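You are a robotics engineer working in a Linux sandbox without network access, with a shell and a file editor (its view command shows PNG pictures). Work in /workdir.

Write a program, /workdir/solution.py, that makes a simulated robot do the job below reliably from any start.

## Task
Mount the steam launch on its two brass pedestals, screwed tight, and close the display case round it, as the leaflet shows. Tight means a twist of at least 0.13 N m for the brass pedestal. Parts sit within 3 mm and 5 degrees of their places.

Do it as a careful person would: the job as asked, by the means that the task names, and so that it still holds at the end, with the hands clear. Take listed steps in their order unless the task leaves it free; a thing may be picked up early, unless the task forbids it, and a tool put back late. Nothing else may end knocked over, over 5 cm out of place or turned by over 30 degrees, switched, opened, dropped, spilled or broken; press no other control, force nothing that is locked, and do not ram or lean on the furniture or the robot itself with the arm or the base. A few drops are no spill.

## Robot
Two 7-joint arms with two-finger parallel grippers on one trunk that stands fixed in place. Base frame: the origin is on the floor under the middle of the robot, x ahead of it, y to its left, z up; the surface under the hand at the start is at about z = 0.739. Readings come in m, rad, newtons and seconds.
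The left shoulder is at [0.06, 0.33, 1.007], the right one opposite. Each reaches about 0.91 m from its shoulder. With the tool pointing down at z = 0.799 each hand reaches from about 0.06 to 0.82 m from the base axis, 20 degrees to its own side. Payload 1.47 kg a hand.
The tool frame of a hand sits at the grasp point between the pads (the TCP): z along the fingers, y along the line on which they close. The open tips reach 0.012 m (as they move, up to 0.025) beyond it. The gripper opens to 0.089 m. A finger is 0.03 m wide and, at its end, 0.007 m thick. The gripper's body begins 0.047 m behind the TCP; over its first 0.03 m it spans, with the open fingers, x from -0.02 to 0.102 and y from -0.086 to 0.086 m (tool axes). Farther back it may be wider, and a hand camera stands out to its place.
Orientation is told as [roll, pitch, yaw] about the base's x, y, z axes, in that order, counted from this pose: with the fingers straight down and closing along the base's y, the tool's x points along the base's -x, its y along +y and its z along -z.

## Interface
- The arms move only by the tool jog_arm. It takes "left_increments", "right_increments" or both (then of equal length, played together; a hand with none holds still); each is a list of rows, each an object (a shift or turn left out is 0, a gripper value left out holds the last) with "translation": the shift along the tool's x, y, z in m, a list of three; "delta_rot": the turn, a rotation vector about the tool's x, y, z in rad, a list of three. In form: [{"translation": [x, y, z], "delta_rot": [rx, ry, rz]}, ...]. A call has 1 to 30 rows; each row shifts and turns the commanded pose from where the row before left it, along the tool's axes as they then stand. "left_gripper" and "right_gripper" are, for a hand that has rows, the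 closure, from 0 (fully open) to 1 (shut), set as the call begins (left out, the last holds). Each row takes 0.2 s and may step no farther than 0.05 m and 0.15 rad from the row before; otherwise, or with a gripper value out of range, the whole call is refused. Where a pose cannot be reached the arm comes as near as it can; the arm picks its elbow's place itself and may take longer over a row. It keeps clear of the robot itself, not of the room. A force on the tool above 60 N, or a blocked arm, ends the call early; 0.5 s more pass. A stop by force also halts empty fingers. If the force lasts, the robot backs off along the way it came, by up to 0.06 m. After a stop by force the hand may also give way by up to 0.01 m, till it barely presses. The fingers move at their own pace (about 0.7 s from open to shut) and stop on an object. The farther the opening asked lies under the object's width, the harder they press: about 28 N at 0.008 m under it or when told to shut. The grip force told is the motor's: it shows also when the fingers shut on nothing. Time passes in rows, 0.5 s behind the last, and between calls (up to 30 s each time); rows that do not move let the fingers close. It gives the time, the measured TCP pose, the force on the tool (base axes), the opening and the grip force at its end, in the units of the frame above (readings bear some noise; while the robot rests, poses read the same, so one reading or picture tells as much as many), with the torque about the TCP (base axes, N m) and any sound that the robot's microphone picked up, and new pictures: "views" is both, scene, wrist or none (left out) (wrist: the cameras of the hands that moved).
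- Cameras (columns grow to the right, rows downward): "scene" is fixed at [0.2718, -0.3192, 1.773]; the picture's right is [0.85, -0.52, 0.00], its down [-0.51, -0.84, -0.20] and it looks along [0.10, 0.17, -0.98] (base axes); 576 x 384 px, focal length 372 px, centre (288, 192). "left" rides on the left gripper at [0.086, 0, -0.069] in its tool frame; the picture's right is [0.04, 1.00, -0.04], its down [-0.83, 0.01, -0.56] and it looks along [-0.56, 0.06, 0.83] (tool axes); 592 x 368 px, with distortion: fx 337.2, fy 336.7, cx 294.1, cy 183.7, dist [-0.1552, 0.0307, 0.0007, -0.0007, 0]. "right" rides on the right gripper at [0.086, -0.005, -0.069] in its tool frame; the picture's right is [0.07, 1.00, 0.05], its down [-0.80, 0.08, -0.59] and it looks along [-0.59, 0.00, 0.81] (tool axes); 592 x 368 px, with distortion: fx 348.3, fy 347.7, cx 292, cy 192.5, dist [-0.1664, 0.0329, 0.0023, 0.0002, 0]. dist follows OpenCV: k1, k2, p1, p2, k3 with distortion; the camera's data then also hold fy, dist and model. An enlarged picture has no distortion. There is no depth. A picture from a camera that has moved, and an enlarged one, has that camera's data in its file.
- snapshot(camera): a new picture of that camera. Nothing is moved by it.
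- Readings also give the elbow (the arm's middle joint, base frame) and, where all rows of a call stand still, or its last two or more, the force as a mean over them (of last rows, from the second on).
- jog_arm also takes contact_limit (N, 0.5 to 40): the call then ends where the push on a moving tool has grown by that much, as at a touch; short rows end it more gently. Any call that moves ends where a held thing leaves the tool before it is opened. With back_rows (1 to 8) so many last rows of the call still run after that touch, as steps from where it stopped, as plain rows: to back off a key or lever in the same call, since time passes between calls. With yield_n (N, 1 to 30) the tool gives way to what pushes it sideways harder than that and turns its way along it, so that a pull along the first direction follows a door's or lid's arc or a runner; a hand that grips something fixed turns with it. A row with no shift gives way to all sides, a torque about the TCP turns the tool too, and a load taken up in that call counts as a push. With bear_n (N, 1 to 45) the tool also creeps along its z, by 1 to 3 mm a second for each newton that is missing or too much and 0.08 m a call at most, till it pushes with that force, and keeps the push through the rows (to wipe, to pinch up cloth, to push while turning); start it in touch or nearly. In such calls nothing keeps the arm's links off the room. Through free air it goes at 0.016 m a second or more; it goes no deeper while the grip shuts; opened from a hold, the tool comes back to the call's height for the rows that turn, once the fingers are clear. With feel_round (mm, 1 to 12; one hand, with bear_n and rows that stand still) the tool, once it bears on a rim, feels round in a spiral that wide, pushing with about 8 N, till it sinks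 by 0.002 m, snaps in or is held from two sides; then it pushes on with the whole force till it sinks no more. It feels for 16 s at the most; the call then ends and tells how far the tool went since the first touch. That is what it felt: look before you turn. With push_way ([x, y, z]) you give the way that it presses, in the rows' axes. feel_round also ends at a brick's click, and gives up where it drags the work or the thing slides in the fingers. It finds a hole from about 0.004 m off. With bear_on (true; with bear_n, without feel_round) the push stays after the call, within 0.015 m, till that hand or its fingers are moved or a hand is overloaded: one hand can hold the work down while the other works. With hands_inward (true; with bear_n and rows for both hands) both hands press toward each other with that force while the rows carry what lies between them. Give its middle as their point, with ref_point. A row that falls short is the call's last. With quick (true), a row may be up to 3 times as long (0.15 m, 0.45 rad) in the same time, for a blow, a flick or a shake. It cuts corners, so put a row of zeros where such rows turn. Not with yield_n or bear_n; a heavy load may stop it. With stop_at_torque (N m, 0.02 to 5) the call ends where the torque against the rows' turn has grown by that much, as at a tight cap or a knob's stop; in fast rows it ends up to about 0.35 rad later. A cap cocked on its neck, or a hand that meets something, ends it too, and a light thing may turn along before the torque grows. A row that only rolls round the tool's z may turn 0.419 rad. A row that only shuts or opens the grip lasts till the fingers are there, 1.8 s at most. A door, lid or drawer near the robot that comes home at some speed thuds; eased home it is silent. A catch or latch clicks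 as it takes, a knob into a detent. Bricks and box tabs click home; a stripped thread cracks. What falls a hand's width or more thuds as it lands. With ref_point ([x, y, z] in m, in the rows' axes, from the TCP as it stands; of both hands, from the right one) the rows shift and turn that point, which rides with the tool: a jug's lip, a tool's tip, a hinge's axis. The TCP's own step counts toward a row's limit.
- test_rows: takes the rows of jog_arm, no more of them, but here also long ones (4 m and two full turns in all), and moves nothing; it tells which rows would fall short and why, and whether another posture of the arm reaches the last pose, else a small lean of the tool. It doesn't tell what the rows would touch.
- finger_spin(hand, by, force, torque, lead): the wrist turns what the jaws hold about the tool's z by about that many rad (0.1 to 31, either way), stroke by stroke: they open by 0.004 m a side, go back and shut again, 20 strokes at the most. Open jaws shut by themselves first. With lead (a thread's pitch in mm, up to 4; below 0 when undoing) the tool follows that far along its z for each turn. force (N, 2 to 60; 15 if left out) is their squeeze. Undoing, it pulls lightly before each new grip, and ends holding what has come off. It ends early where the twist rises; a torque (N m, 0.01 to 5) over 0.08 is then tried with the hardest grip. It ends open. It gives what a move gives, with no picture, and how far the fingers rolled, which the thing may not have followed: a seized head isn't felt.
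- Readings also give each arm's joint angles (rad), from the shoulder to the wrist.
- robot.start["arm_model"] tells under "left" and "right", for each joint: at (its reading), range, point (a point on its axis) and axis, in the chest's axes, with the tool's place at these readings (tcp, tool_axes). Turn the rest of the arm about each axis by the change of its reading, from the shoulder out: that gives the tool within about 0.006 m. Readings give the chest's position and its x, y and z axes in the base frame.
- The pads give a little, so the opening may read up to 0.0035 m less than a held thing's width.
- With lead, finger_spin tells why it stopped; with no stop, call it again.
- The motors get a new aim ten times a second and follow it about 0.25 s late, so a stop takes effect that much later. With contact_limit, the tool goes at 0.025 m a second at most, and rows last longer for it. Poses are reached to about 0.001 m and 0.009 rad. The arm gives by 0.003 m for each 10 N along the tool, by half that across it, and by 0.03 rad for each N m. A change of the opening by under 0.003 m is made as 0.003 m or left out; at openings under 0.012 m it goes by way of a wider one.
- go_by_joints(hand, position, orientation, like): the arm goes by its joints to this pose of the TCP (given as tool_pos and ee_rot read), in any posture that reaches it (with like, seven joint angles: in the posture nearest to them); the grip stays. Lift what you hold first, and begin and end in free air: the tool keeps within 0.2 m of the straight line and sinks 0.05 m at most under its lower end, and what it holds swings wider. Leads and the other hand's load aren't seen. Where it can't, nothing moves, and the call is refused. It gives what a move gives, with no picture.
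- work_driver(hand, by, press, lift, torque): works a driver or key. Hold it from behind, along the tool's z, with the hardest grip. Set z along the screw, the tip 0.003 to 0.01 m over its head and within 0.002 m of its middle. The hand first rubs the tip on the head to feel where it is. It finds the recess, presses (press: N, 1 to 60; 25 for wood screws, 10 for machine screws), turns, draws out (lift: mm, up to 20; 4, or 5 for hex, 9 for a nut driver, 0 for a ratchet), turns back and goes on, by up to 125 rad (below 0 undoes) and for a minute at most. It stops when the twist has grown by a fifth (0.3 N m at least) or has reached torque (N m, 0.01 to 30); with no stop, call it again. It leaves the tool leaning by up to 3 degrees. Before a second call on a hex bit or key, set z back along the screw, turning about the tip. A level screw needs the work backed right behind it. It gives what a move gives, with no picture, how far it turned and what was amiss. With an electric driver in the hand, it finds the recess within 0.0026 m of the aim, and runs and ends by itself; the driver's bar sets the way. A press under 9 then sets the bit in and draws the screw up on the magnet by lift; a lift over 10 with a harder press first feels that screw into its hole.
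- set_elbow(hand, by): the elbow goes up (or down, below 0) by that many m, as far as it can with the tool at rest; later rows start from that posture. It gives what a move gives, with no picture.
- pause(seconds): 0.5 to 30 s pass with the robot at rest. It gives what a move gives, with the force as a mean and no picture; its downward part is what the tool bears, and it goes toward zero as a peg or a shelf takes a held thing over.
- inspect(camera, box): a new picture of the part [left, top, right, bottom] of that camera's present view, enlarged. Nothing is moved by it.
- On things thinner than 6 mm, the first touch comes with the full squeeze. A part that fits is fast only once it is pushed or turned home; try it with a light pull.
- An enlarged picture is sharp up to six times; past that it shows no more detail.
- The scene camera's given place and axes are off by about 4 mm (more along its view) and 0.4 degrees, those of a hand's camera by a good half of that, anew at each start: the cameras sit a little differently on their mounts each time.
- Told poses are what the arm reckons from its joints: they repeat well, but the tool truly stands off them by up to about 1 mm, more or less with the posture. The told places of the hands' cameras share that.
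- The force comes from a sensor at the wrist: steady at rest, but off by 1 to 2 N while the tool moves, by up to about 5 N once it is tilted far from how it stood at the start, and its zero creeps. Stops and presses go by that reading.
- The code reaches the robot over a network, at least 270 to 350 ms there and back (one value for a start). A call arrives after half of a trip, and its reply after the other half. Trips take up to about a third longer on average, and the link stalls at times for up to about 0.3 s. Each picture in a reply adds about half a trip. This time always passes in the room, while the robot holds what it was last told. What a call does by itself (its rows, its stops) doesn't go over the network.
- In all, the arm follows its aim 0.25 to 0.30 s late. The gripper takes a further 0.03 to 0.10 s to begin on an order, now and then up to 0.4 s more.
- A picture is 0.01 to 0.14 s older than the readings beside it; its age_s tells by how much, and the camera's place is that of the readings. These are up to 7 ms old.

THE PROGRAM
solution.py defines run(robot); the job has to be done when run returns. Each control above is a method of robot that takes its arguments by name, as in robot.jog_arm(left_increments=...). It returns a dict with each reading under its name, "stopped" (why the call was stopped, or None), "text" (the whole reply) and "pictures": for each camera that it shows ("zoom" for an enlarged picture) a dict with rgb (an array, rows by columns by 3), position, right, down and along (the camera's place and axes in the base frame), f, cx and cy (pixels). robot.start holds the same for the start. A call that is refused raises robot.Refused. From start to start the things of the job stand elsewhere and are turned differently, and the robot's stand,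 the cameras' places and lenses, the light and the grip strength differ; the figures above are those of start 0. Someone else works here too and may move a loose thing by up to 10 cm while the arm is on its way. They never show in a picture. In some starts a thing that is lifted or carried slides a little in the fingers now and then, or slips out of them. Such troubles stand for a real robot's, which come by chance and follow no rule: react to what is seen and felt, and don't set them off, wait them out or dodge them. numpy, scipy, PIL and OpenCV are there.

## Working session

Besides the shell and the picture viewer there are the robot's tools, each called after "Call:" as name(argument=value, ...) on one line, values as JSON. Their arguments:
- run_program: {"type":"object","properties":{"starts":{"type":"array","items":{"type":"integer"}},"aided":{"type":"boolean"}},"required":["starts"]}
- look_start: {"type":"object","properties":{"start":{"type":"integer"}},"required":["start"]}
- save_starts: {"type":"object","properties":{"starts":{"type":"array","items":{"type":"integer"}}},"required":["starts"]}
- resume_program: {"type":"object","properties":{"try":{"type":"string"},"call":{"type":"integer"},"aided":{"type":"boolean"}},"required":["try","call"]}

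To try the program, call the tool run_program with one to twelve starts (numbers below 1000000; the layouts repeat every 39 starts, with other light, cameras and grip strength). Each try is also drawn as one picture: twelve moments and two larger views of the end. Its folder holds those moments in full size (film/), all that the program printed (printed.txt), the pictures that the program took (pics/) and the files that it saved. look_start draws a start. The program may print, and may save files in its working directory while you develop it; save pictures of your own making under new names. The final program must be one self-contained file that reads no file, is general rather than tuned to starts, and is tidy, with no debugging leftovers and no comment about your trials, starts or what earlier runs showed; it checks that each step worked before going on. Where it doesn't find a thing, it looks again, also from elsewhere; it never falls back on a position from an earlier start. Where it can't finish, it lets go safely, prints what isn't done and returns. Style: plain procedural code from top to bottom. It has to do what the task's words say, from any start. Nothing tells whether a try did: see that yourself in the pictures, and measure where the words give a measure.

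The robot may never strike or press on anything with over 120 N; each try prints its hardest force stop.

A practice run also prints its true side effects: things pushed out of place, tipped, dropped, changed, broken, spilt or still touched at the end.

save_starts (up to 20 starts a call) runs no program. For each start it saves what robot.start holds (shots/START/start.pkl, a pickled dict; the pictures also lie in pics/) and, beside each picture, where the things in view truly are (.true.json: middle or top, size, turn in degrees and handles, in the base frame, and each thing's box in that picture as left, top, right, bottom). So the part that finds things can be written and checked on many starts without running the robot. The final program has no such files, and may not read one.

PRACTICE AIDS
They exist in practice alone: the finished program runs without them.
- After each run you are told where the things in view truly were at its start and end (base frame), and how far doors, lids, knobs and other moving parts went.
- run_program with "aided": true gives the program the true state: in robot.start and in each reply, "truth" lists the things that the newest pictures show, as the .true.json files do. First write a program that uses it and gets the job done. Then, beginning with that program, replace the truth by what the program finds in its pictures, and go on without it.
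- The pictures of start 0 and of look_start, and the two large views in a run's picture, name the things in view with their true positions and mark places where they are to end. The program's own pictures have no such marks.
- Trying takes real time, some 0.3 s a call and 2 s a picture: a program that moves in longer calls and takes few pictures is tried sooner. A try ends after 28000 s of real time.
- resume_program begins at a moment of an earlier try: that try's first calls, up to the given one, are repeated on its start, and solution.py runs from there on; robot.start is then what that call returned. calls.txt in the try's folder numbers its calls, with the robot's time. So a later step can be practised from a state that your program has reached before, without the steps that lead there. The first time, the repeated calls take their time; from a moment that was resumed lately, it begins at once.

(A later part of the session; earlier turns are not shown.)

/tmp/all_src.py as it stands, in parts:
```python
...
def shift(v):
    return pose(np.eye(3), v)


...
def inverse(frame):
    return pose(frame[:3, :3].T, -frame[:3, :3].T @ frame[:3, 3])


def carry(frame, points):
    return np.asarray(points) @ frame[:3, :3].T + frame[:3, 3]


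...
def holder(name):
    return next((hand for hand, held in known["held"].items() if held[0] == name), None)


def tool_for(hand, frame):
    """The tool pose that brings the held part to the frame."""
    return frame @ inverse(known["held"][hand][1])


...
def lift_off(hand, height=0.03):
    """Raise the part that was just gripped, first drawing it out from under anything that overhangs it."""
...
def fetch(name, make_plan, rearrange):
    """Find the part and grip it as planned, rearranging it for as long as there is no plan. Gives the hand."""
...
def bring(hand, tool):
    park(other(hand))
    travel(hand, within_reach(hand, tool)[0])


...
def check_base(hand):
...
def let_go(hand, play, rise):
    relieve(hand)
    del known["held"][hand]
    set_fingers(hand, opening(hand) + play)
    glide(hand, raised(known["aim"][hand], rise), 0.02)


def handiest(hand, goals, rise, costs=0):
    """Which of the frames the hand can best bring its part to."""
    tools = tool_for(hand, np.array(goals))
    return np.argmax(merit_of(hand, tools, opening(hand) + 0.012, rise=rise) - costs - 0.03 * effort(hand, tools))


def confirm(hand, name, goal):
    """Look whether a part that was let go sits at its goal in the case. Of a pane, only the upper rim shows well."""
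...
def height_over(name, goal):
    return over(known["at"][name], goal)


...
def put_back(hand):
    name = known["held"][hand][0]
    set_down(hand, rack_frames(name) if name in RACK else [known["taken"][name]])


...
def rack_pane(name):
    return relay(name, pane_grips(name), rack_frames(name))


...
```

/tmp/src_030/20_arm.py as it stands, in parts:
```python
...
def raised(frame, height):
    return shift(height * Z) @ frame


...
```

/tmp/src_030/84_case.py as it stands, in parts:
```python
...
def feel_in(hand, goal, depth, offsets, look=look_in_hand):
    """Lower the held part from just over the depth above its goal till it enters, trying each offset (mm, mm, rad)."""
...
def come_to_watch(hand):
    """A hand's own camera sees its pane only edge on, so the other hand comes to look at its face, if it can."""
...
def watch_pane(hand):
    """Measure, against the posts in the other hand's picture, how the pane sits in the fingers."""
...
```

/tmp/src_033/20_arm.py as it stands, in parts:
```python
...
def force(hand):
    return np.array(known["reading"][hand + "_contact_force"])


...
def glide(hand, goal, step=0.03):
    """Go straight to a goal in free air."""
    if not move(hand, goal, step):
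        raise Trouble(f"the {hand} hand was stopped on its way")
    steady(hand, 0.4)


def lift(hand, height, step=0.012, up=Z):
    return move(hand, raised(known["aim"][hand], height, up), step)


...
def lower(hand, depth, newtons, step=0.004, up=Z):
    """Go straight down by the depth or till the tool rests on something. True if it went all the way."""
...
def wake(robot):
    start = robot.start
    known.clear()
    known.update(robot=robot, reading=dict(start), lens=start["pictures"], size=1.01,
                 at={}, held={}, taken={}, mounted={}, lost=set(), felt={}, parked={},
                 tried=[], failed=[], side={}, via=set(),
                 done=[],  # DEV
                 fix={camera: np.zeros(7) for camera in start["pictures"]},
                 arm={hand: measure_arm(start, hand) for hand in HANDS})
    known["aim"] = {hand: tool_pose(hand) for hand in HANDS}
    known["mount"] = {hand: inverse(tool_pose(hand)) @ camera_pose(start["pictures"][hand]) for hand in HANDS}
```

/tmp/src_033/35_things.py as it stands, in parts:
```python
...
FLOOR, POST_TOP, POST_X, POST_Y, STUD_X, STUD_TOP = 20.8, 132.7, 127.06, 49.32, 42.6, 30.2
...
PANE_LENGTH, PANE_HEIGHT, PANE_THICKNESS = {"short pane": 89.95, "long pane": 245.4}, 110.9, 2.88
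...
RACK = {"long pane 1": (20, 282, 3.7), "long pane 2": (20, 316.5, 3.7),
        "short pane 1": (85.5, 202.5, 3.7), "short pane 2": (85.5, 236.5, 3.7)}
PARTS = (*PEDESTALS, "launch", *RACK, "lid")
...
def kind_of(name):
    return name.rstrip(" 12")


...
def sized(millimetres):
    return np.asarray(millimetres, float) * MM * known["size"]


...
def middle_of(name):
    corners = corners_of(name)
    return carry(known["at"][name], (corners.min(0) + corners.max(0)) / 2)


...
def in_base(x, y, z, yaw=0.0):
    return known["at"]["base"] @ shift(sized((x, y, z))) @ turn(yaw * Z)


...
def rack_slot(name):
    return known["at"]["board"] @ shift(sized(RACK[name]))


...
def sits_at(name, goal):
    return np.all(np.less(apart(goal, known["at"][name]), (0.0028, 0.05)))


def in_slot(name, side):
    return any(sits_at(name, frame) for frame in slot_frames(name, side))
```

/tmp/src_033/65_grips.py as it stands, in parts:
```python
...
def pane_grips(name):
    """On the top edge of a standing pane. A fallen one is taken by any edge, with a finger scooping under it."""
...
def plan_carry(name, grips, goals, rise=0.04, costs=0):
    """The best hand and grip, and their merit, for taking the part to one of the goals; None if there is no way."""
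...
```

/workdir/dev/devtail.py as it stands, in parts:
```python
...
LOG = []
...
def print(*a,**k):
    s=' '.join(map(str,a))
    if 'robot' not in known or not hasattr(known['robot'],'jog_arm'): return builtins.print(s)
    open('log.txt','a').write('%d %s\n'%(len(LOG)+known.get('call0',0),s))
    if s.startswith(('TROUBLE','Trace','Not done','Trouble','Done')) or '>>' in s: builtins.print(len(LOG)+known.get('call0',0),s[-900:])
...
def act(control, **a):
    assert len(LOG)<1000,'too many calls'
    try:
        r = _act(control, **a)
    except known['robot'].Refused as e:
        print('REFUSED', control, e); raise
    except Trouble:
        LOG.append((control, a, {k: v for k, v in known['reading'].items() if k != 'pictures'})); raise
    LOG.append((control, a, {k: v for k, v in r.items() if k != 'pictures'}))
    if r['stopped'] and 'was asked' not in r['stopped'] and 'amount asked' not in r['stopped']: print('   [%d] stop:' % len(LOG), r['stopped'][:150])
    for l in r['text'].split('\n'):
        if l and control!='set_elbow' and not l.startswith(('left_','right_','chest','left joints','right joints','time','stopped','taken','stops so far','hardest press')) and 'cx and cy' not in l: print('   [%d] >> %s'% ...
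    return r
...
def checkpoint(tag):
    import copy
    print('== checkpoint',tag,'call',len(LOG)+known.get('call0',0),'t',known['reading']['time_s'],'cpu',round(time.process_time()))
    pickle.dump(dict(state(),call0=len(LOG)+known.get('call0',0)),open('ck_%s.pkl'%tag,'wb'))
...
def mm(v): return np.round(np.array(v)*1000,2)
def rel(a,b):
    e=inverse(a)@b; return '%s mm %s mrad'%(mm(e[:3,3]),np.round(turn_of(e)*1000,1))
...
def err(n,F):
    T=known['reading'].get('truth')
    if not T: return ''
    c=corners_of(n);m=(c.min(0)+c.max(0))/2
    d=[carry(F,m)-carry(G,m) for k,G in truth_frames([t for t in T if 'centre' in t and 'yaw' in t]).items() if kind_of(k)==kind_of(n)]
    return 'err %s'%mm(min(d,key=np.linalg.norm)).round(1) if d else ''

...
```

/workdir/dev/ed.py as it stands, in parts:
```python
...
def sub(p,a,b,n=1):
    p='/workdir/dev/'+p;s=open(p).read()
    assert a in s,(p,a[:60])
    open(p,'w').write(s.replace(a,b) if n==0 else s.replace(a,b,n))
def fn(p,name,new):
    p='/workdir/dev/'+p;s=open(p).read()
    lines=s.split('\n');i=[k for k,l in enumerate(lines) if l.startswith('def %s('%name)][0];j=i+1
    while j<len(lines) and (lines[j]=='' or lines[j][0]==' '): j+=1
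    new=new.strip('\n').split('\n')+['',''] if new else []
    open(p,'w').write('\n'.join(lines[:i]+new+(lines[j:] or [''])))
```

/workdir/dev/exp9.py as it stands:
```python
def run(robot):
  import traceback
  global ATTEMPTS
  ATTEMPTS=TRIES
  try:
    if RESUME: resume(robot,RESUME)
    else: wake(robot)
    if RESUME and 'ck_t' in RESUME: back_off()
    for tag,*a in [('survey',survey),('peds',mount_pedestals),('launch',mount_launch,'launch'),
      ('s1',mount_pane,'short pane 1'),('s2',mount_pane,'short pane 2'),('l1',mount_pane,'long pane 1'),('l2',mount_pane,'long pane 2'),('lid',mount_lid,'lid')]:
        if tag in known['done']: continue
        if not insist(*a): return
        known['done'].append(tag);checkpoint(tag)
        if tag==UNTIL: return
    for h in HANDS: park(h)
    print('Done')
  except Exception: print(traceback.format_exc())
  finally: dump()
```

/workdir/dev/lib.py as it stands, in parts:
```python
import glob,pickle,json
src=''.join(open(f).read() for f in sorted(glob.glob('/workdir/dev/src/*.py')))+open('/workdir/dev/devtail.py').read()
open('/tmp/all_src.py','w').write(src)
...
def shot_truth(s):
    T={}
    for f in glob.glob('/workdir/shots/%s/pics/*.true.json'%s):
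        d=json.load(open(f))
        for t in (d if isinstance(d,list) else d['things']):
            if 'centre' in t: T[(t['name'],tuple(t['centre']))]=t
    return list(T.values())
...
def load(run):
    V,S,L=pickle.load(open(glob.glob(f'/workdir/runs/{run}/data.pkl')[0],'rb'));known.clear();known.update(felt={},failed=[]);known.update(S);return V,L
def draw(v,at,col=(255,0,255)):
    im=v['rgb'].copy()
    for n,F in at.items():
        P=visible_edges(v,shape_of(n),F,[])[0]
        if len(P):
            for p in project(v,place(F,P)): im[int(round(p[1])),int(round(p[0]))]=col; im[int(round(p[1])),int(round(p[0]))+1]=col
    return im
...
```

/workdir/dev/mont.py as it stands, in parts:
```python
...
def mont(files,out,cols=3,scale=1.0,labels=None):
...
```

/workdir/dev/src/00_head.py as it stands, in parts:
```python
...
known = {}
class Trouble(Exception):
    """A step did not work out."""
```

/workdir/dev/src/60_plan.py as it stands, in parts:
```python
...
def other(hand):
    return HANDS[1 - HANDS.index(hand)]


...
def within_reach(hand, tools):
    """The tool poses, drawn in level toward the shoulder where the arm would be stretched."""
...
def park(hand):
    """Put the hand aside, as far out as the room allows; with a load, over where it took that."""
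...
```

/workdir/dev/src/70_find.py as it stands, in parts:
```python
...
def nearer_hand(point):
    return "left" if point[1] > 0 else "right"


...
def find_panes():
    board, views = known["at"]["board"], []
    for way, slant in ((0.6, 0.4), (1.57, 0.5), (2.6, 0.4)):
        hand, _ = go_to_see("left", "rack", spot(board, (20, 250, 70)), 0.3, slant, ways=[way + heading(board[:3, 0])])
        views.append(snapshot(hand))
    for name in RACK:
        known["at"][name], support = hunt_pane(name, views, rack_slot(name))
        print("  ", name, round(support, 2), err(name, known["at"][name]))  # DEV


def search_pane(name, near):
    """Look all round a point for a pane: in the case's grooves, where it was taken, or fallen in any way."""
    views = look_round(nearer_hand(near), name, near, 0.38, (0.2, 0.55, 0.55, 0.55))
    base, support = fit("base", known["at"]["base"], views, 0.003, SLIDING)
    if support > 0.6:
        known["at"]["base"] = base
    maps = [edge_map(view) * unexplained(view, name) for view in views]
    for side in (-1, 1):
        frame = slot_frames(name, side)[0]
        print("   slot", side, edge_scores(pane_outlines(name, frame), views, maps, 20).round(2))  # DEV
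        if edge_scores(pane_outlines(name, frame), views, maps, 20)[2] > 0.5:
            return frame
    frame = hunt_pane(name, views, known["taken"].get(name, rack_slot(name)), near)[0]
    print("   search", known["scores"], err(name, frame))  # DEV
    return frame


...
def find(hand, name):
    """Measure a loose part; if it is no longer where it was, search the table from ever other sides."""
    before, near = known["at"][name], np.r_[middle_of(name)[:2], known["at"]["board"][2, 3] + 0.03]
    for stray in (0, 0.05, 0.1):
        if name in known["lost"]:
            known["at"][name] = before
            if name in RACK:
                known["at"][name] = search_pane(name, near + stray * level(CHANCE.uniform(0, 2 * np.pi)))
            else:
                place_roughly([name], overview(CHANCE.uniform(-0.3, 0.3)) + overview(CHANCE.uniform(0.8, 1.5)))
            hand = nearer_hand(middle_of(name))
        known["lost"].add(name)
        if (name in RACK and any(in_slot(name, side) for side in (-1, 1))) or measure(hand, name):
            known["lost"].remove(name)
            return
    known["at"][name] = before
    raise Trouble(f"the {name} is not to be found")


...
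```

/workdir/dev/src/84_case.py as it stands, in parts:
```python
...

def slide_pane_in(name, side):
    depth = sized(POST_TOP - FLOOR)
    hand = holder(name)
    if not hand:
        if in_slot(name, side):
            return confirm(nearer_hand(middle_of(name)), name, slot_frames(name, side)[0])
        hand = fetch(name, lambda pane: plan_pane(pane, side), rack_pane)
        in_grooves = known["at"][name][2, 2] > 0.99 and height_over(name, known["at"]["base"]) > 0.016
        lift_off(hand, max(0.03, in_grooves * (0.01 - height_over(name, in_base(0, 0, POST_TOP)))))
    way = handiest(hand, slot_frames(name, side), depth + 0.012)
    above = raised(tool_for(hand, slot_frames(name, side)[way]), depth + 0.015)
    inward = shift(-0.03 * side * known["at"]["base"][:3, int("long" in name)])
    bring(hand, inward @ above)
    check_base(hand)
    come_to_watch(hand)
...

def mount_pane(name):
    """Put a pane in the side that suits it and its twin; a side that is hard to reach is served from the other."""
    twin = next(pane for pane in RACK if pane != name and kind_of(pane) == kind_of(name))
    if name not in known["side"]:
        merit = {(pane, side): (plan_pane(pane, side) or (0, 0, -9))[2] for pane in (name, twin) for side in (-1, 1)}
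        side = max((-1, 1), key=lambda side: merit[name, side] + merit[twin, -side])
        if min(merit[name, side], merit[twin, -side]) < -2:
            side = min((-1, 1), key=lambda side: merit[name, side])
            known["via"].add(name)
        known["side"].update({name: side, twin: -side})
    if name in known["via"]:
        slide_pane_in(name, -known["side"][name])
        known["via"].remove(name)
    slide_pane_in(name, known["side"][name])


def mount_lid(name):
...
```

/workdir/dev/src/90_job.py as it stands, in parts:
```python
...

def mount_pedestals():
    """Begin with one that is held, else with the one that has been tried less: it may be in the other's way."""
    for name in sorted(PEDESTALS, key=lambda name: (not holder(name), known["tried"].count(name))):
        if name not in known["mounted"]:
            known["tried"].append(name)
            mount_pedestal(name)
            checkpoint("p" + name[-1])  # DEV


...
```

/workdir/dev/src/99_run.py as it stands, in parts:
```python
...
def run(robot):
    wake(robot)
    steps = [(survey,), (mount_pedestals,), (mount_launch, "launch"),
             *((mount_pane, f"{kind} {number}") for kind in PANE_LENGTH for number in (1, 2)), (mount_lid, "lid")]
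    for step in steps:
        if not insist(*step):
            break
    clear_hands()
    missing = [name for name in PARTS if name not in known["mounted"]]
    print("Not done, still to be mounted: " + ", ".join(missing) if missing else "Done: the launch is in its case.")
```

```bash
cd /workdir/dev && python3 - <<'E'
from ed import *
fn('src/65_grips.py','plan_pane','''
def plan_pane(name, sides, costs=0):
    return plan_carry(name, pane_grips(name), slot_frames(name, sides), sized(POST_TOP - FLOOR) + 0.015, costs)
''')
fn('src/35_things.py','slot_frames','''
def racked(name):
    slot = inverse(rack_slot(name))
    return abs(carry(slot, middle_of(name))[1]) < 0.005 and abs((slot @ known["at"][name])[1, 1]) > np.cos(0.06)


def slot_frames(name, sides=(-1, 1)):
    """For each of the case's sides, the two ways round in which a pane can stand there."""
    if "short" in name:
        return [in_base(side * POST_X, 0, FLOOR, yaw) for side in sides for yaw in (np.pi / 2, -np.pi / 2)]
    return [in_base(0, side * POST_Y, FLOOR, yaw) for side in sides for yaw in (0, np.pi)]
''')
fn('src/35_things.py','in_slot','''
def slots_of(name):
    """The side of the case in whose grooves a pane stands, as a list: empty if there is none."""
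    return [side for side in (-1, 1) if any(sits_at(name, frame) for frame in slot_frames(name, [side]))]
''')
sub('src/70_find.py','''    for side in (-1, 1):
        frame = slot_frames(name, side)[0]
        print("   slot", side, edge''','''    for frame in slot_frames(name, free_sides(name))[::2]:
        print("   slot", edge''')
sub('src/70_find.py','any(in_slot(name, side) for side in (-1, 1))','slots_of(name)')
open('src/35_things.py','a').write('''

def twin_of(name):
    return next(part for part in PARTS if part != name and kind_of(part) == kind_of(name))


def free_sides(name):
    return [side for side in (-1, 1) if side not in slots_of(twin_of(name))]
''')
fn('src/84_case.py','slide_pane_in','''
def slide_pane_in(name, sides, costs=0):
    depth = sized(POST_TOP - FLOOR)
    hand = holder(name)
    if not hand:
        hand = fetch(name, lambda pane: plan_pane(pane, sides, costs), rack_pane)
        in_grooves = known["at"][name][2, 2] > 0.99 and height_over(name, known["at"]["base"]) > 0.016
        lift_off(hand, max(0.03, in_grooves * (0.01 - height_over(name, in_base(0, 0, POST_TOP)))))
    way = handiest(hand, slot_frames(name, sides), depth + 0.015, costs)
    above = raised(tool_for(hand, slot_frames(name, sides)[way]), depth + 0.015)
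    inward = shift(-0.03 * sides[way // 2] * known["at"]["base"][:3, int("long" in name)])
    bring(hand, inward @ above)
    check_base(hand)
    come_to_watch(hand)
    watch_pane(hand)
    goal = slot_frames(name, sides)[way]
    above = raised(tool_for(hand, goal), depth + 0.015)
    if above[2, 3] > known["aim"][hand][2, 3]:
        glide(hand, within_reach(hand, inward @ above)[0])
    glide(hand, above)
    skew = 1.6 / PANE_LENGTH[kind_of(name)]
    offsets = [(0, 0, 0), (0, 0.8, 0), (0, -0.8, 0), (0.9, 0, 0), (-0.9, 0, 0), (0, 0, skew), (0, 0, -skew)]
    feel_in(hand, goal, depth, offsets, watch_pane)
    park(other(hand))
    lower(hand, height_over(name, goal) + 0.008, 8, 0.005)
    print("   down", rel(goal, known["at"][name]), force(hand), known["reading"][hand + "_wrist_torque"])  # DEV
    if height_over(name, goal) > 0.025:
        lift(hand, depth + 0.015 - height_over(name, goal), 0.008)
        raise Trouble(f"the {name} sticks")
    let_go(hand, 0.012, 0.05)
    confirm(hand, name, goal)
''')
fn('src/84_case.py','mount_pane','''
def mount_pane(name):
    """Put a pane in the side that suits it and its twin; a side that is hard to reach is served from the other."""
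    def toil(pane, side):
        return -(plan_pane(pane, [side]) or (0, 0, -20))[2]

    twin, sides = twin_of(name), free_sides(name)
    if slots_of(name) and not holder(name):
        confirm(nearer_hand(middle_of(name)), name, slot_frames(name, slots_of(name))[0])
    elif len(sides) == 2:
        slide_pane_in(name, sides, np.repeat([min(toil(twin, -side), 2) for side in sides], 2))
    else:
        if not holder(name) and toil(name, sides[0]) > 2 + toil(twin, sides[0]) + toil(name, -sides[0]):
            slide_pane_in(twin, sides)
        slide_pane_in(name, free_sides(name))
''')
fn('src/90_job.py','mount_pedestals','''
def secure_panes():
    """A pane that stands loose beside its slot in the rack would topple at the first jolt, so it is put in."""
    for hand in [*known["held"]]:
        put_back(hand)
    for name in RACK:
        if not racked(name):
            find("left", name)
            if not racked(name):
                rack_pane(name)


def mount_pair(kind, mount):
    """Begin with one that is held, else with one that was tried less or is out of the rack: it may be in the way."""
    names = [name for name in PARTS if kind_of(name) == kind and name not in known["mounted"]]
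    names.sort(key=lambda name: (not holder(name), known["tried"].count(name), name in RACK and racked(name)))
    for name in names:
        known["tried"].append(name)
        mount(name)
        checkpoint(name[0] + name[-1])  # DEV
''')
sub('src/20_arm.py','''parked={},
                 tried=[], failed=[], side={}, via=set(),''','''parked={}, tried=[], failed=[],''')
sub('src/70_find.py','''        print("  ", name, round(support, 2), err(name, known["at"][name]))  # DEV
''','''        print("  ", name, round(support, 2), err(name, known["at"][name]))  # DEV
    offsets = [carry(inverse(rack_slot(name)), middle_of(name))[1] for name in RACK]
    known["at"]["board"] = board @ shift(np.clip(np.median(offsets), -0.004, 0.004) * Y)
    print("   rack", mm(offsets), [bool(racked(name)) for name in RACK])  # DEV
''')
sub('src/99_run.py','''    steps = [(survey,), (mount_pedestals,), (mount_launch, "launch"),
             *((mount_pane, f"{kind} {number}") for kind in PANE_LENGTH for number in (1, 2)), (mount_lid, "lid")]
''','''    steps = [(survey,), (secure_panes,), (mount_pair, "pedestal", mount_pedestal), (mount_launch, "launch"),
             (mount_pair, "short pane", mount_pane), (mount_pair, "long pane", mount_pane), (mount_lid, "lid")]
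''')
sub('exp9.py',"('peds',mount_pedestals)","('secure',secure_panes),('peds',mount_pair,'pedestal',mount_pedestal)")
sub('exp9.py',"('s1',mount_pane,'short pane 1'),('s2',mount_pane,'short pane 2'),('l1',mount_pane,'long pane 1'),('l2',mount_pane,'long pane 2')","('shorts',mount_pair,'short pane',mount_pane),('longs',mount_pair,'long pane',mount_pane)")
sub('devtail.py','len(LOG)<1000','len(LOG)<1300')
E
grep -n 'felt' src/*; ./final.sh /tmp/f.py; ./res.sh none 10
```

```text
src/20_arm.py:186:                 at={}, held={}, taken={}, mounted={}, lost=set(), felt={}, parked={}, tried=[], failed=[],
src/35_things.py:64:    return [slab(156.4, 369.5, -BOARD_THICKNESS, 0, "felt"), block((-97.5, -75), (0, 112), (0, 20.5), "oak"),
src/45_colour.py:3:# Mean and spread of each paint's redness, yellowness and brightness, counted from the board's felt.
src/45_colour.py:4:PAINTS = {"felt": ((0, 0, 0), (0.025, 0.025, 0.18)), "mahogany": ((0.46, 0.12, -0.2), (0.13, 0.12, 0.3)),
src/45_colour.py:37:    """Redness, yellowness and brightness of each pixel, counted from the felt's: the greenest broad colour."""
src/45_colour.py:42:    felt = known["felt"].get(view["camera"], (-0.14, 0.11, 4.45))
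src/45_colour.py:43:    some = some[np.all(np.abs(some - felt) < (0.1 if view["camera"] in known["felt"] else 0.2, 0.22, 0.4), 1)]
src/45_colour.py:45:        felt = np.median(some[np.argsort(some[:, 0])[enough // 2:enough * 3]], 0)
src/45_colour.py:47:            felt = np.median(some[np.argsort(np.abs((some - felt) / (1, 2, 15)).max(1))[:max(enough, len(some) // 3)]], 0)
src/45_colour.py:48:        known["felt"].setdefault(view["camera"], felt)
src/45_colour.py:49:    return tint - np.float32(felt)
src/45_colour.py:88:            if solid["paint"] in PAINTS and solid["paint"] != "felt":
unused ['run', 'skin_of']
/tmp/f.py:678 long 122
/tmp/f.py:1185 long 122
/tmp/f.py:1380 long 123
2239 /tmp/f.py
```

Call:
run_program(starts=[8,31,15,19,23,21], aided=true)

```text
start 8: the program ran to its end; ended at 1062 s after 448 calls; force stops 0; side effects: none; picture: runs/035_start8/film.png
truly, at the start (base frame, m): display case base middle [0.565, 0.17, 0.823], turned 111.0 degrees; model steam launch middle [0.417, 0.221, 0.801], turned 98.0 degrees; display case lid middle [0.556, -0.097, 0.774], turned -166.0 degrees; long pane middle [0.484, 0.486, 0.816], turned 8.0 degrees; short pane middle [0.559, 0.416, 0.816], turned 8.0 degrees; long pane middle [0.489, 0.453, 0.816], turned 8.0 degrees; short pane middle [0.563, 0.383, 0.816], turned 8.0 degrees; brass pedestal middle [0.341, 0.041, 0.758], turned -162.0 degrees; brass pedestal middle [0.493, 0.004, 0.77], turned 19.0 degrees; display case project board middle [0.507, 0.177, 0.763], turned -82.0 degrees
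truly, at the end (base frame, m): display case base middle [0.566, 0.169, 0.823], turned 110.0 degrees; model steam launch middle [0.566, 0.169, 0.833], turned 110.0 degrees; display case lid middle [0.566, 0.169, 0.897], turned 110.0 degrees; long pane middle [0.611, 0.186, 0.833], turned -70.0 degrees; short pane middle [0.609, 0.053, 0.833], turned 20.0 degrees; long pane middle [0.521, 0.153, 0.833], turned -70.0 degrees; short pane middle [0.522, 0.286, 0.833], turned 20.0 degrees; brass pedestal middle [0.58, 0.13, 0.794], turned 175.0 degrees; brass pedestal middle [0.551, 0.208, 0.794], turned -168.0 degrees
92 Trouble: the pedestal 1 slipped out of the fingers
448 Done

start 31: the program ran to its end; ended at 1096 s after 480 calls; force stops 0; side effects: none; picture: runs/035_start31/film.png
truly, at the start (base frame, m): display case base middle [0.634, -0.018, 0.825], turned -85.0 degrees; model steam launch middle [0.472, 0.189, 0.796], turned -47.0 degrees; display case lid middle [0.62, -0.337, 0.773], turned -100.0 degrees; long pane middle [0.631, 0.329, 0.818], turned -5.0 degrees; short pane middle [0.688, 0.253, 0.814], turned -10.0 degrees; long pane middle [0.628, 0.294, 0.818], turned -5.0 degrees; short pane middle [0.689, 0.206, 0.818], turned -5.0 degrees; brass pedestal middle [0.484, -0.056, 0.769], turned 91.0 degrees; brass pedestal middle [0.523, -0.162, 0.769], turned 97.0 degrees; display case project board middle [0.583, 0.008, 0.762], turned -95.0 degrees
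truly, at the end (base frame, m): display case base middle [0.634, -0.018, 0.825], turned -85.0 degrees; model steam launch middle [0.634, -0.019, 0.835], turned -85.0 degrees; display case lid middle [0.634, -0.018, 0.902], turned -85.0 degrees; long pane middle [0.584, -0.022, 0.835], turned -85.0 degrees; short pane middle [0.623, 0.112, 0.835], turned 5.0 degrees; long pane middle [0.685, -0.014, 0.835], turned 95.0 degrees; short pane middle [0.644, -0.148, 0.835], turned 5.0 degrees; brass pedestal middle [0.63, 0.025, 0.794], turned -111.0 degrees; brass pedestal middle [0.638, -0.062, 0.794], turned -2.0 degrees
480 Done

start 15: the program ran to its end; ended at 1181 s after 503 calls; force stops 0; side effects: none; picture: runs/035_start15/film.png
truly, at the start (base frame, m): display case base middle [0.49, -0.073, 0.816], turned -79.0 degrees; model steam launch middle [0.272, 0.161, 0.769], turned 52.0 degrees; display case lid middle [0.416, -0.313, 0.766], turned -173.0 degrees; long pane middle [0.464, 0.263, 0.809], turned -3.0 degrees; short pane middle [0.528, 0.19, 0.805], turned 2.0 degrees; long pane middle [0.462, 0.229, 0.809], turned -3.0 degrees; short pane middle [0.524, 0.147, 0.809], turned -3.0 degrees; brass pedestal middle [0.269, -0.113, 0.762], turned 64.0 degrees; brass pedestal middle [0.359, -0.192, 0.762], turned 68.0 degrees; display case project board middle [0.43, -0.05, 0.755], turned -93.0 degrees; display case leaflet middle [0.749, -0.155, 0.872], turned -93.0 degrees
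truly, at the end (base frame, m): display case base middle [0.491, -0.073, 0.816], turned -79.0 degrees; model steam launch middle [0.491, -0.073, 0.826], turned -79.0 degrees; display case lid middle [0.491, -0.073, 0.891], turned -79.0 degrees; long pane middle [0.539, -0.063, 0.826], turned -79.0 degrees; short pane middle [0.467, 0.051, 0.826], turned 11.0 degrees; long pane middle [0.443, -0.082, 0.826], turned -79.0 degrees; short pane middle [0.515, -0.196, 0.826], turned 11.0 degrees; brass pedestal middle [0.483, -0.031, 0.786], turned -3.0 degrees; brass pedestal middle [0.499, -0.114, 0.786], turned 71.0 degrees
503 Done

start 19: the program ran to its end; ended at 811 s after 321 calls; force stops 0; side effects: none; picture: runs/035_start19/film.png
truly, at the start (base frame, m): display case base middle [0.516, -0.007, 0.825], turned -77.0 degrees; model steam launch middle [0.363, 0.046, 0.803], turned 101.0 degrees; display case lid middle [0.501, -0.266, 0.775], turned -160.0 degrees; long pane middle [0.42, 0.326, 0.814], turned 11.0 degrees; short pane middle [0.498, 0.252, 0.818], turned 11.0 degrees; long pane middle [0.425, 0.285, 0.818], turned 11.0 degrees; short pane middle [0.504, 0.22, 0.818], turned 11.0 degrees; brass pedestal middle [0.273, -0.033, 0.759], turned -169.0 degrees; brass pedestal middle [0.434, -0.155, 0.771], turned 38.0 degrees; display case project board middle [0.457, 0.006, 0.764], turned -79.0 degrees; display case leaflet middle [0.754, 0.101, 0.881], turned -88.0 degrees
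truly, at the end (base frame, m): display case base middle [0.516, -0.008, 0.825], turned -77.0 degrees; model steam launch middle [0.364, 0.046, 0.803], turned 101.0 degrees; display case lid middle [0.501, -0.266, 0.775], turned -160.0 degrees; long pane middle [0.42, 0.318, 0.818], turned 11.0 degrees; short pane middle [0.498, 0.253, 0.818], turned 11.0 degrees; long pane middle [0.425, 0.284, 0.818], turned 11.0 degrees; short pane middle [0.504, 0.22, 0.818], turned 11.0 degrees; brass pedestal middle [0.506, 0.034, 0.795], turned -36.0 degrees; brass pedestal middle [0.645, 0.062, 0.76], turned -36.0 degrees; display case leaflet middle [0.754, 0.101, 0.881], turned -88.0 degrees; display case project board middle [0.458, 0.006, 0.764], turned -79.0 degrees
102 Trouble: the long pane 2 does not go in
169 Trouble: the pedestal 1 slipped out of the fingers
212 Trouble: the pedestal 2 slipped out of the fingers
236 Trouble: there is no way to carry the pedestal 1
296 Trouble: there is no way to carry the pedestal 1
301 Trouble: there is no way to carry the pedestal 1
305 Trouble: there is no way to carry the pedestal 1
309 Trouble: there is no way to carry the pedestal 1
313 Trouble: there is no way to carry the pedestal 1
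317 Trouble: there is no way to carry the pedestal 1
321 Trouble: there is no way to carry the pedestal 1

start 23: the program ran to its end; ended at 1089 s after 464 calls; force stops 0; side effects: none; picture: runs/035_start23/film.png
truly, at the start (base frame, m): display case base middle [0.606, -0.022, 0.816], turned -93.0 degrees; model steam launch middle [0.481, 0.148, 0.772], turned -145.0 degrees; display case lid middle [0.517, -0.326, 0.766], turned -92.0 degrees; long pane middle [0.658, 0.302, 0.809], turned -14.0 degrees; short pane middle [0.709, 0.223, 0.805], turned -4.0 degrees; long pane middle [0.65, 0.27, 0.809], turned -14.0 degrees; short pane middle [0.695, 0.178, 0.809], turned -14.0 degrees; brass pedestal middle [0.394, 0.022, 0.752], turned -32.0 degrees; brass pedestal middle [0.448, -0.108, 0.766], turned -103.0 degrees; display case project board middle [0.566, 0.004, 0.755], turned -104.0 degrees
truly, at the end (base frame, m): display case base middle [0.606, -0.018, 0.816], turned -93.0 degrees; model steam launch middle [0.606, -0.018, 0.826], turned -93.0 degrees; display case lid middle [0.605, -0.018, 0.89], turned -93.0 degrees; long pane middle [0.654, -0.021, 0.826], turned -93.0 degrees; short pane middle [0.612, 0.107, 0.826], turned -3.0 degrees; long pane middle [0.557, -0.015, 0.826], turned -93.0 degrees; short pane middle [0.6, -0.143, 0.826], turned -3.0 degrees; brass pedestal middle [0.608, 0.024, 0.786], turned -90.0 degrees; brass pedestal middle [0.604, -0.06, 0.786], turned 77.0 degrees
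464 Done

start 21: the program ran to its end; ended at 2258 s after 820 calls; force stops 0; side effects: none; picture: runs/035_start21/film.png
truly, at the start (base frame, m): display case base middle [0.586, -0.057, 0.816], turned -103.0 degrees; model steam launch middle [0.434, 0.078, 0.77], turned -128.0 degrees; display case lid middle [0.439, -0.395, 0.764], turned 154.0 degrees; long pane middle [0.609, 0.259, 0.809], turned -12.0 degrees; short pane middle [0.659, 0.165, 0.809], turned -12.0 degrees; long pane middle [0.602, 0.225, 0.809], turned -12.0 degrees; short pane middle [0.653, 0.131, 0.809], turned -12.0 degrees; brass pedestal middle [0.33, -0.075, 0.752], turned 177.0 degrees; brass pedestal middle [0.447, -0.203, 0.76], turned 20.0 degrees; display case project board middle [0.524, -0.056, 0.753], turned -102.0 degrees
truly, at the end (base frame, m): display case base middle [0.586, -0.057, 0.816], turned -103.0 degrees; model steam launch middle [0.434, 0.078, 0.77], turned -128.0 degrees; display case lid middle [0.439, -0.395, 0.764], turned 154.0 degrees; long pane middle [0.609, 0.259, 0.809], turned -12.0 degrees; short pane middle [0.659, 0.164, 0.809], turned -12.0 degrees; long pane middle [0.602, 0.225, 0.809], turned -12.0 degrees; short pane middle [0.653, 0.131, 0.809], turned -12.0 degrees; brass pedestal middle [0.596, -0.014, 0.785], turned 127.0 degrees; brass pedestal middle [0.55, -0.115, 0.78], turned 79.0 degrees; display case project board middle [0.525, -0.056, 0.753], turned -102.0 degrees; display case leaflet middle [0.816, -0.105, 0.869], turned -100.0 degrees
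99 Trouble: the pedestal 1 slipped out of the fingers
239 Trouble: the pedestal 1 slipped out of the fingers
315 Trouble: the pedestal 1 is not to be found
388 Trouble: the pedestal 1 is not to be found
460 Trouble: the pedestal 1 is not to be found
532 Trouble: the pedestal 1 is not to be found
603 Trouble: the pedestal 1 is not to be found
674 Trouble: the pedestal 1 is not to be found
748 Trouble: the pedestal 1 is not to be found
820 Trouble: the pedestal 1 is not to be found
```

```bash
cd /workdir/dev && ./lg 035_start19 50 125 "watch\|over " | head -40; echo; ./lg 035_start19 165 240 | head -30; ./r <<'E'
V,L=load('035_start19')
print(mm(carry(inverse(known['at']['board']),middle_of('pedestal 1'))),known['at']['pedestal 1'].round(2))
print([t for t in shot_truth(19) if 'leaflet' in t['name']])
ims=[];lab=[]
for v in V[-2:]: ims.append(draw(v,{'pedestal 1':known['at']['pedestal 1']}));lab.append('%d %s'%(v['call'],v['camera']))
v=[v for v in V if 169<v['call']<195 and v['dist'] is not None]
for x in v[:2]: ims.append(x['rgb']);lab.append('%d'%x['call'])
V,L=load('035_start21')
for v in [v for v in V if 239<v['call']<268]: ims.append(draw(v,{'pedestal 1':v['at']['pedestal 1']}));lab.append('%d %s'%(v['call'],v['camera']))
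mont(ims,'/tmp/a.png',3,.8,lab)
E
./lg 035_start21 230 390 | head -20
```

```text
51 touch 0.7589836022306412 0.9932 [-1.56 2.22 -0.67 1.2 5.58 -3.64 -0.36] err [0.1 0.2 -0. ]
51 touch 0.7593132110264112 0.9921 [1.19 -1.65 -2.94 -1.18 3.71 2.33 -2.2 ] err [-0.1 0.4 0.3]
51 hunt lid 0.22 [-7. -275. 3.] 1.0
51 rough lid 0.96 err [-0.4 1.5 2.5]
51 hunt launch 0.34 [-99. 57. 4.] 0.96
51 rough launch 0.94 err [0.3 0.1 1. ]
51 hunt pedestal 1 0.74 [-49. -168. 6.] 0.48
51 hunt pedestal 2 0.42 [-192. 6. -5.] 0.62
53 plate 0.48564088
61 long pane 1 0.92 err [-1. -0.1 0.5]
61 long pane 2 0.79 err [-0.3 -0.6 1.8]
61 short pane 1 0.85 err [0.9 1.8 0.8]
61 short pane 2 0.89 err [0.2 -0. 0.5]
61 rack [0.08 6.48 2.11 -0.69] [True, False, True, True]
61 == checkpoint survey call 61 t 154.8 cpu 26
66 measure long pane 2 left 0.95 err [-0.1 0.5 0.3] 0.997
66 plan long pane 2 [('left', -1.02, 0.64), ('right', -3.35, 0.84)]
68 glance long pane 2 [0.94] [0. -0.19 -0. ] mm [-0. 0. 0.] mrad err [-0. 0.3 0.3]
71 grip long pane 2 left 2.7 2.86 0 [0.65 0.19 -1. ] mm [0.2 4.5 -4.6] mrad [0.8 0.5 1.5]
77 in hand long pane 2 0.83 [-0.28 -0. -0.32] mm [0. 2.1 0. ] mrad err [-0.8 -0.2 0.2]
81 feel (0, 0, 0) [2.12 -0.23 6.51] mm [2. -1.4 2.9] mrad [0.9 0.2 5.9] [-0.04, 0.13, 0.0]
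86 feel (0, 1.3, 0) [1.77 0.51 6.23] mm [-4.9 -6.4 -5.8] mrad [1.2 0.5 7.5] [-0.04, 0.28, 0.0]
91 feel (0, -1.3, 0) [0.9 -1.28 6.61] mm [3.9 -1.4 7.5] mrad [-1.6 0. 8.3] [0.11, -0.1, 0.03]
96 feel (0, 2.6, 0) [0.15 2.86 6.27] mm [-0. -5.4 -8.8] mrad [-1.4 -0.3 8.3] [-0.01, -0.25, 0.01]
101 feel (0, -2.6, 0) [-0.17 -1.94 6.69] mm [8.8 0.7 5.5] mrad [-2.3 -0.1 10.2] [0.1, -0.19, 0.04]
102 Trouble: the long pane 2 does not go in
108 in hand long pane 2 0.86 [-0.45 -0. 0.55] mm [0. 6.7 -0. ] mrad err [-0.2 -0. -0.4]
112 feel (0, 0, 0) [1.77 -0.23 6.63] mm [-1. -3.7 -1.6] mrad [0. 0.3 9.5] [-0.14, 0.52, 0.02]
117 feel (0, 1.3, 0) [0.94 1.07 6.56] mm [-2. -5.7 -1.4] mrad [-1.8 -0.3 9.2] [0.0, -0.09, 0.02]
122 feel (0, -1.3, 0) [1. -1.02 6.49] mm [2. -4.7 2.9] mrad [-2.6 -0.3 10.6] [-0.04, -0.22, 0.02]

167 grip pedestal 1 right 23.9 23.67 0 [-0.01 -0.15 -1.37] mm [3.9 5.7 -1. ] mrad [0.2 1.1 0. ]
167 sector right -2.963275679371045 3.141592653589793
169 Trouble: the pedestal 1 slipped out of the fingers
189 hunt pedestal 1 0.59 [192. 16. -11.] 1.0
197 measure pedestal 1 left 0.86 err [0. 0.2 -0.1] -0.009
202 measure pedestal 2 right 0.95 err [0.3 0. -0.1] -0.235
202 plan pedestal 2 [('left', -1.34, 0.0), ('right', -1.37, 0.0)]
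207 glance pedestal 2 [0.92] [0.16 -0.06 0.06] mm [0. -0. 0.] mrad err [0.4 0. -0.2]
210 grip pedestal 2 left 23.5 23.67 0 [-0.57 -0.08 -1.4 ] mm [-4.4 4.2 3.4] mrad [1. -1.2 3.2]
212 Trouble: the pedestal 2 slipped out of the fingers
226 hunt pedestal 2 0.73 [-77. -93. 2.] 0.99
230 measure pedestal 2 right 0.88 err [-0.5 0.3 0.4] 1.0
236 measure pedestal 1 left 0.9 err [0. 0.3 -0.4] -0.004
236 plan pedestal 1 []
236 plan pedestal 1 []
236 Trouble: there is no way to carry the pedestal 1
240 measure pedestal 2 left 0.89 err [-0.5 0.2 -0.1] 1.0
[194.63  19.39   0.22] [[-0.81 -0.01  0.59  0.64]
 [ 0.59  0.01  0.81  0.05]
 [-0.01  1.   -0.01  0.76]
 [ 0.    0.    0.    1.  ]]
[{'name': 'display case leaflet', 'centre': [0.754, 0.101, 0.881], 'size': [0.42, 0.193, 0.265], 'yaw': -88.0, 'tilt': 0, 'foot_top_z': [0.748, 1.013], 'box': [69, 230, 424, 385]}]
232 measure pedestal 1 right 0.95 err [-0.2 0.1 -0. ] 1.0
234 glance pedestal 1 [0.93] [0.07 0. -0.06] mm [0. 0. 0.] mrad err [-0.2 0.2 -0.1]
237 grip pedestal 1 right 24.3 24.56 0 [0.27 -0.09 0.52] mm [-3.9 -4.1 -3.8] mrad [0.6 -0.1 0.7]
237 sector right -3.2193240495660995 3.141592653589793
239 Trouble: the pedestal 1 slipped out of the fingers
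262 hunt pedestal 1 0.21 [30. -61. 20.] 0.81
266 measure pedestal 1 right 0.4 err [2.9 2. 0.4] -0.984
286 hunt pedestal 1 0.34 [30. -62. 20.] 0.74
290 measure pedestal 1 right 0.51 err [-1.8 1. -6.1] -0.17
311 hunt pedestal 1 0.33 [33. -59. 24.] 0.78
315 measure pedestal 1 right 0.47 err [-2.1 -0. -9.1] -0.107
315 Trouble: the pedestal 1 is not to be found
335 hunt pedestal 1 0.2 [47. -50. 20.] 0.61
339 measure pedestal 1 right 0.48 err [-2.3 0.6 -6.8] -0.08
360 hunt pedestal 1 0.34 [30. -61. 21.] 0.75
364 measure pedestal 1 right 0.52 err [-2. 1.1 -7.8] -0.093
384 hunt pedestal 1 0.23 [31. -60. 19.] 0.84
388 measure pedestal 1 right 0.44 err [-2.6 0.8 -13. ] -0.452
388 Trouble: the pedestal 1 is not to be found
```

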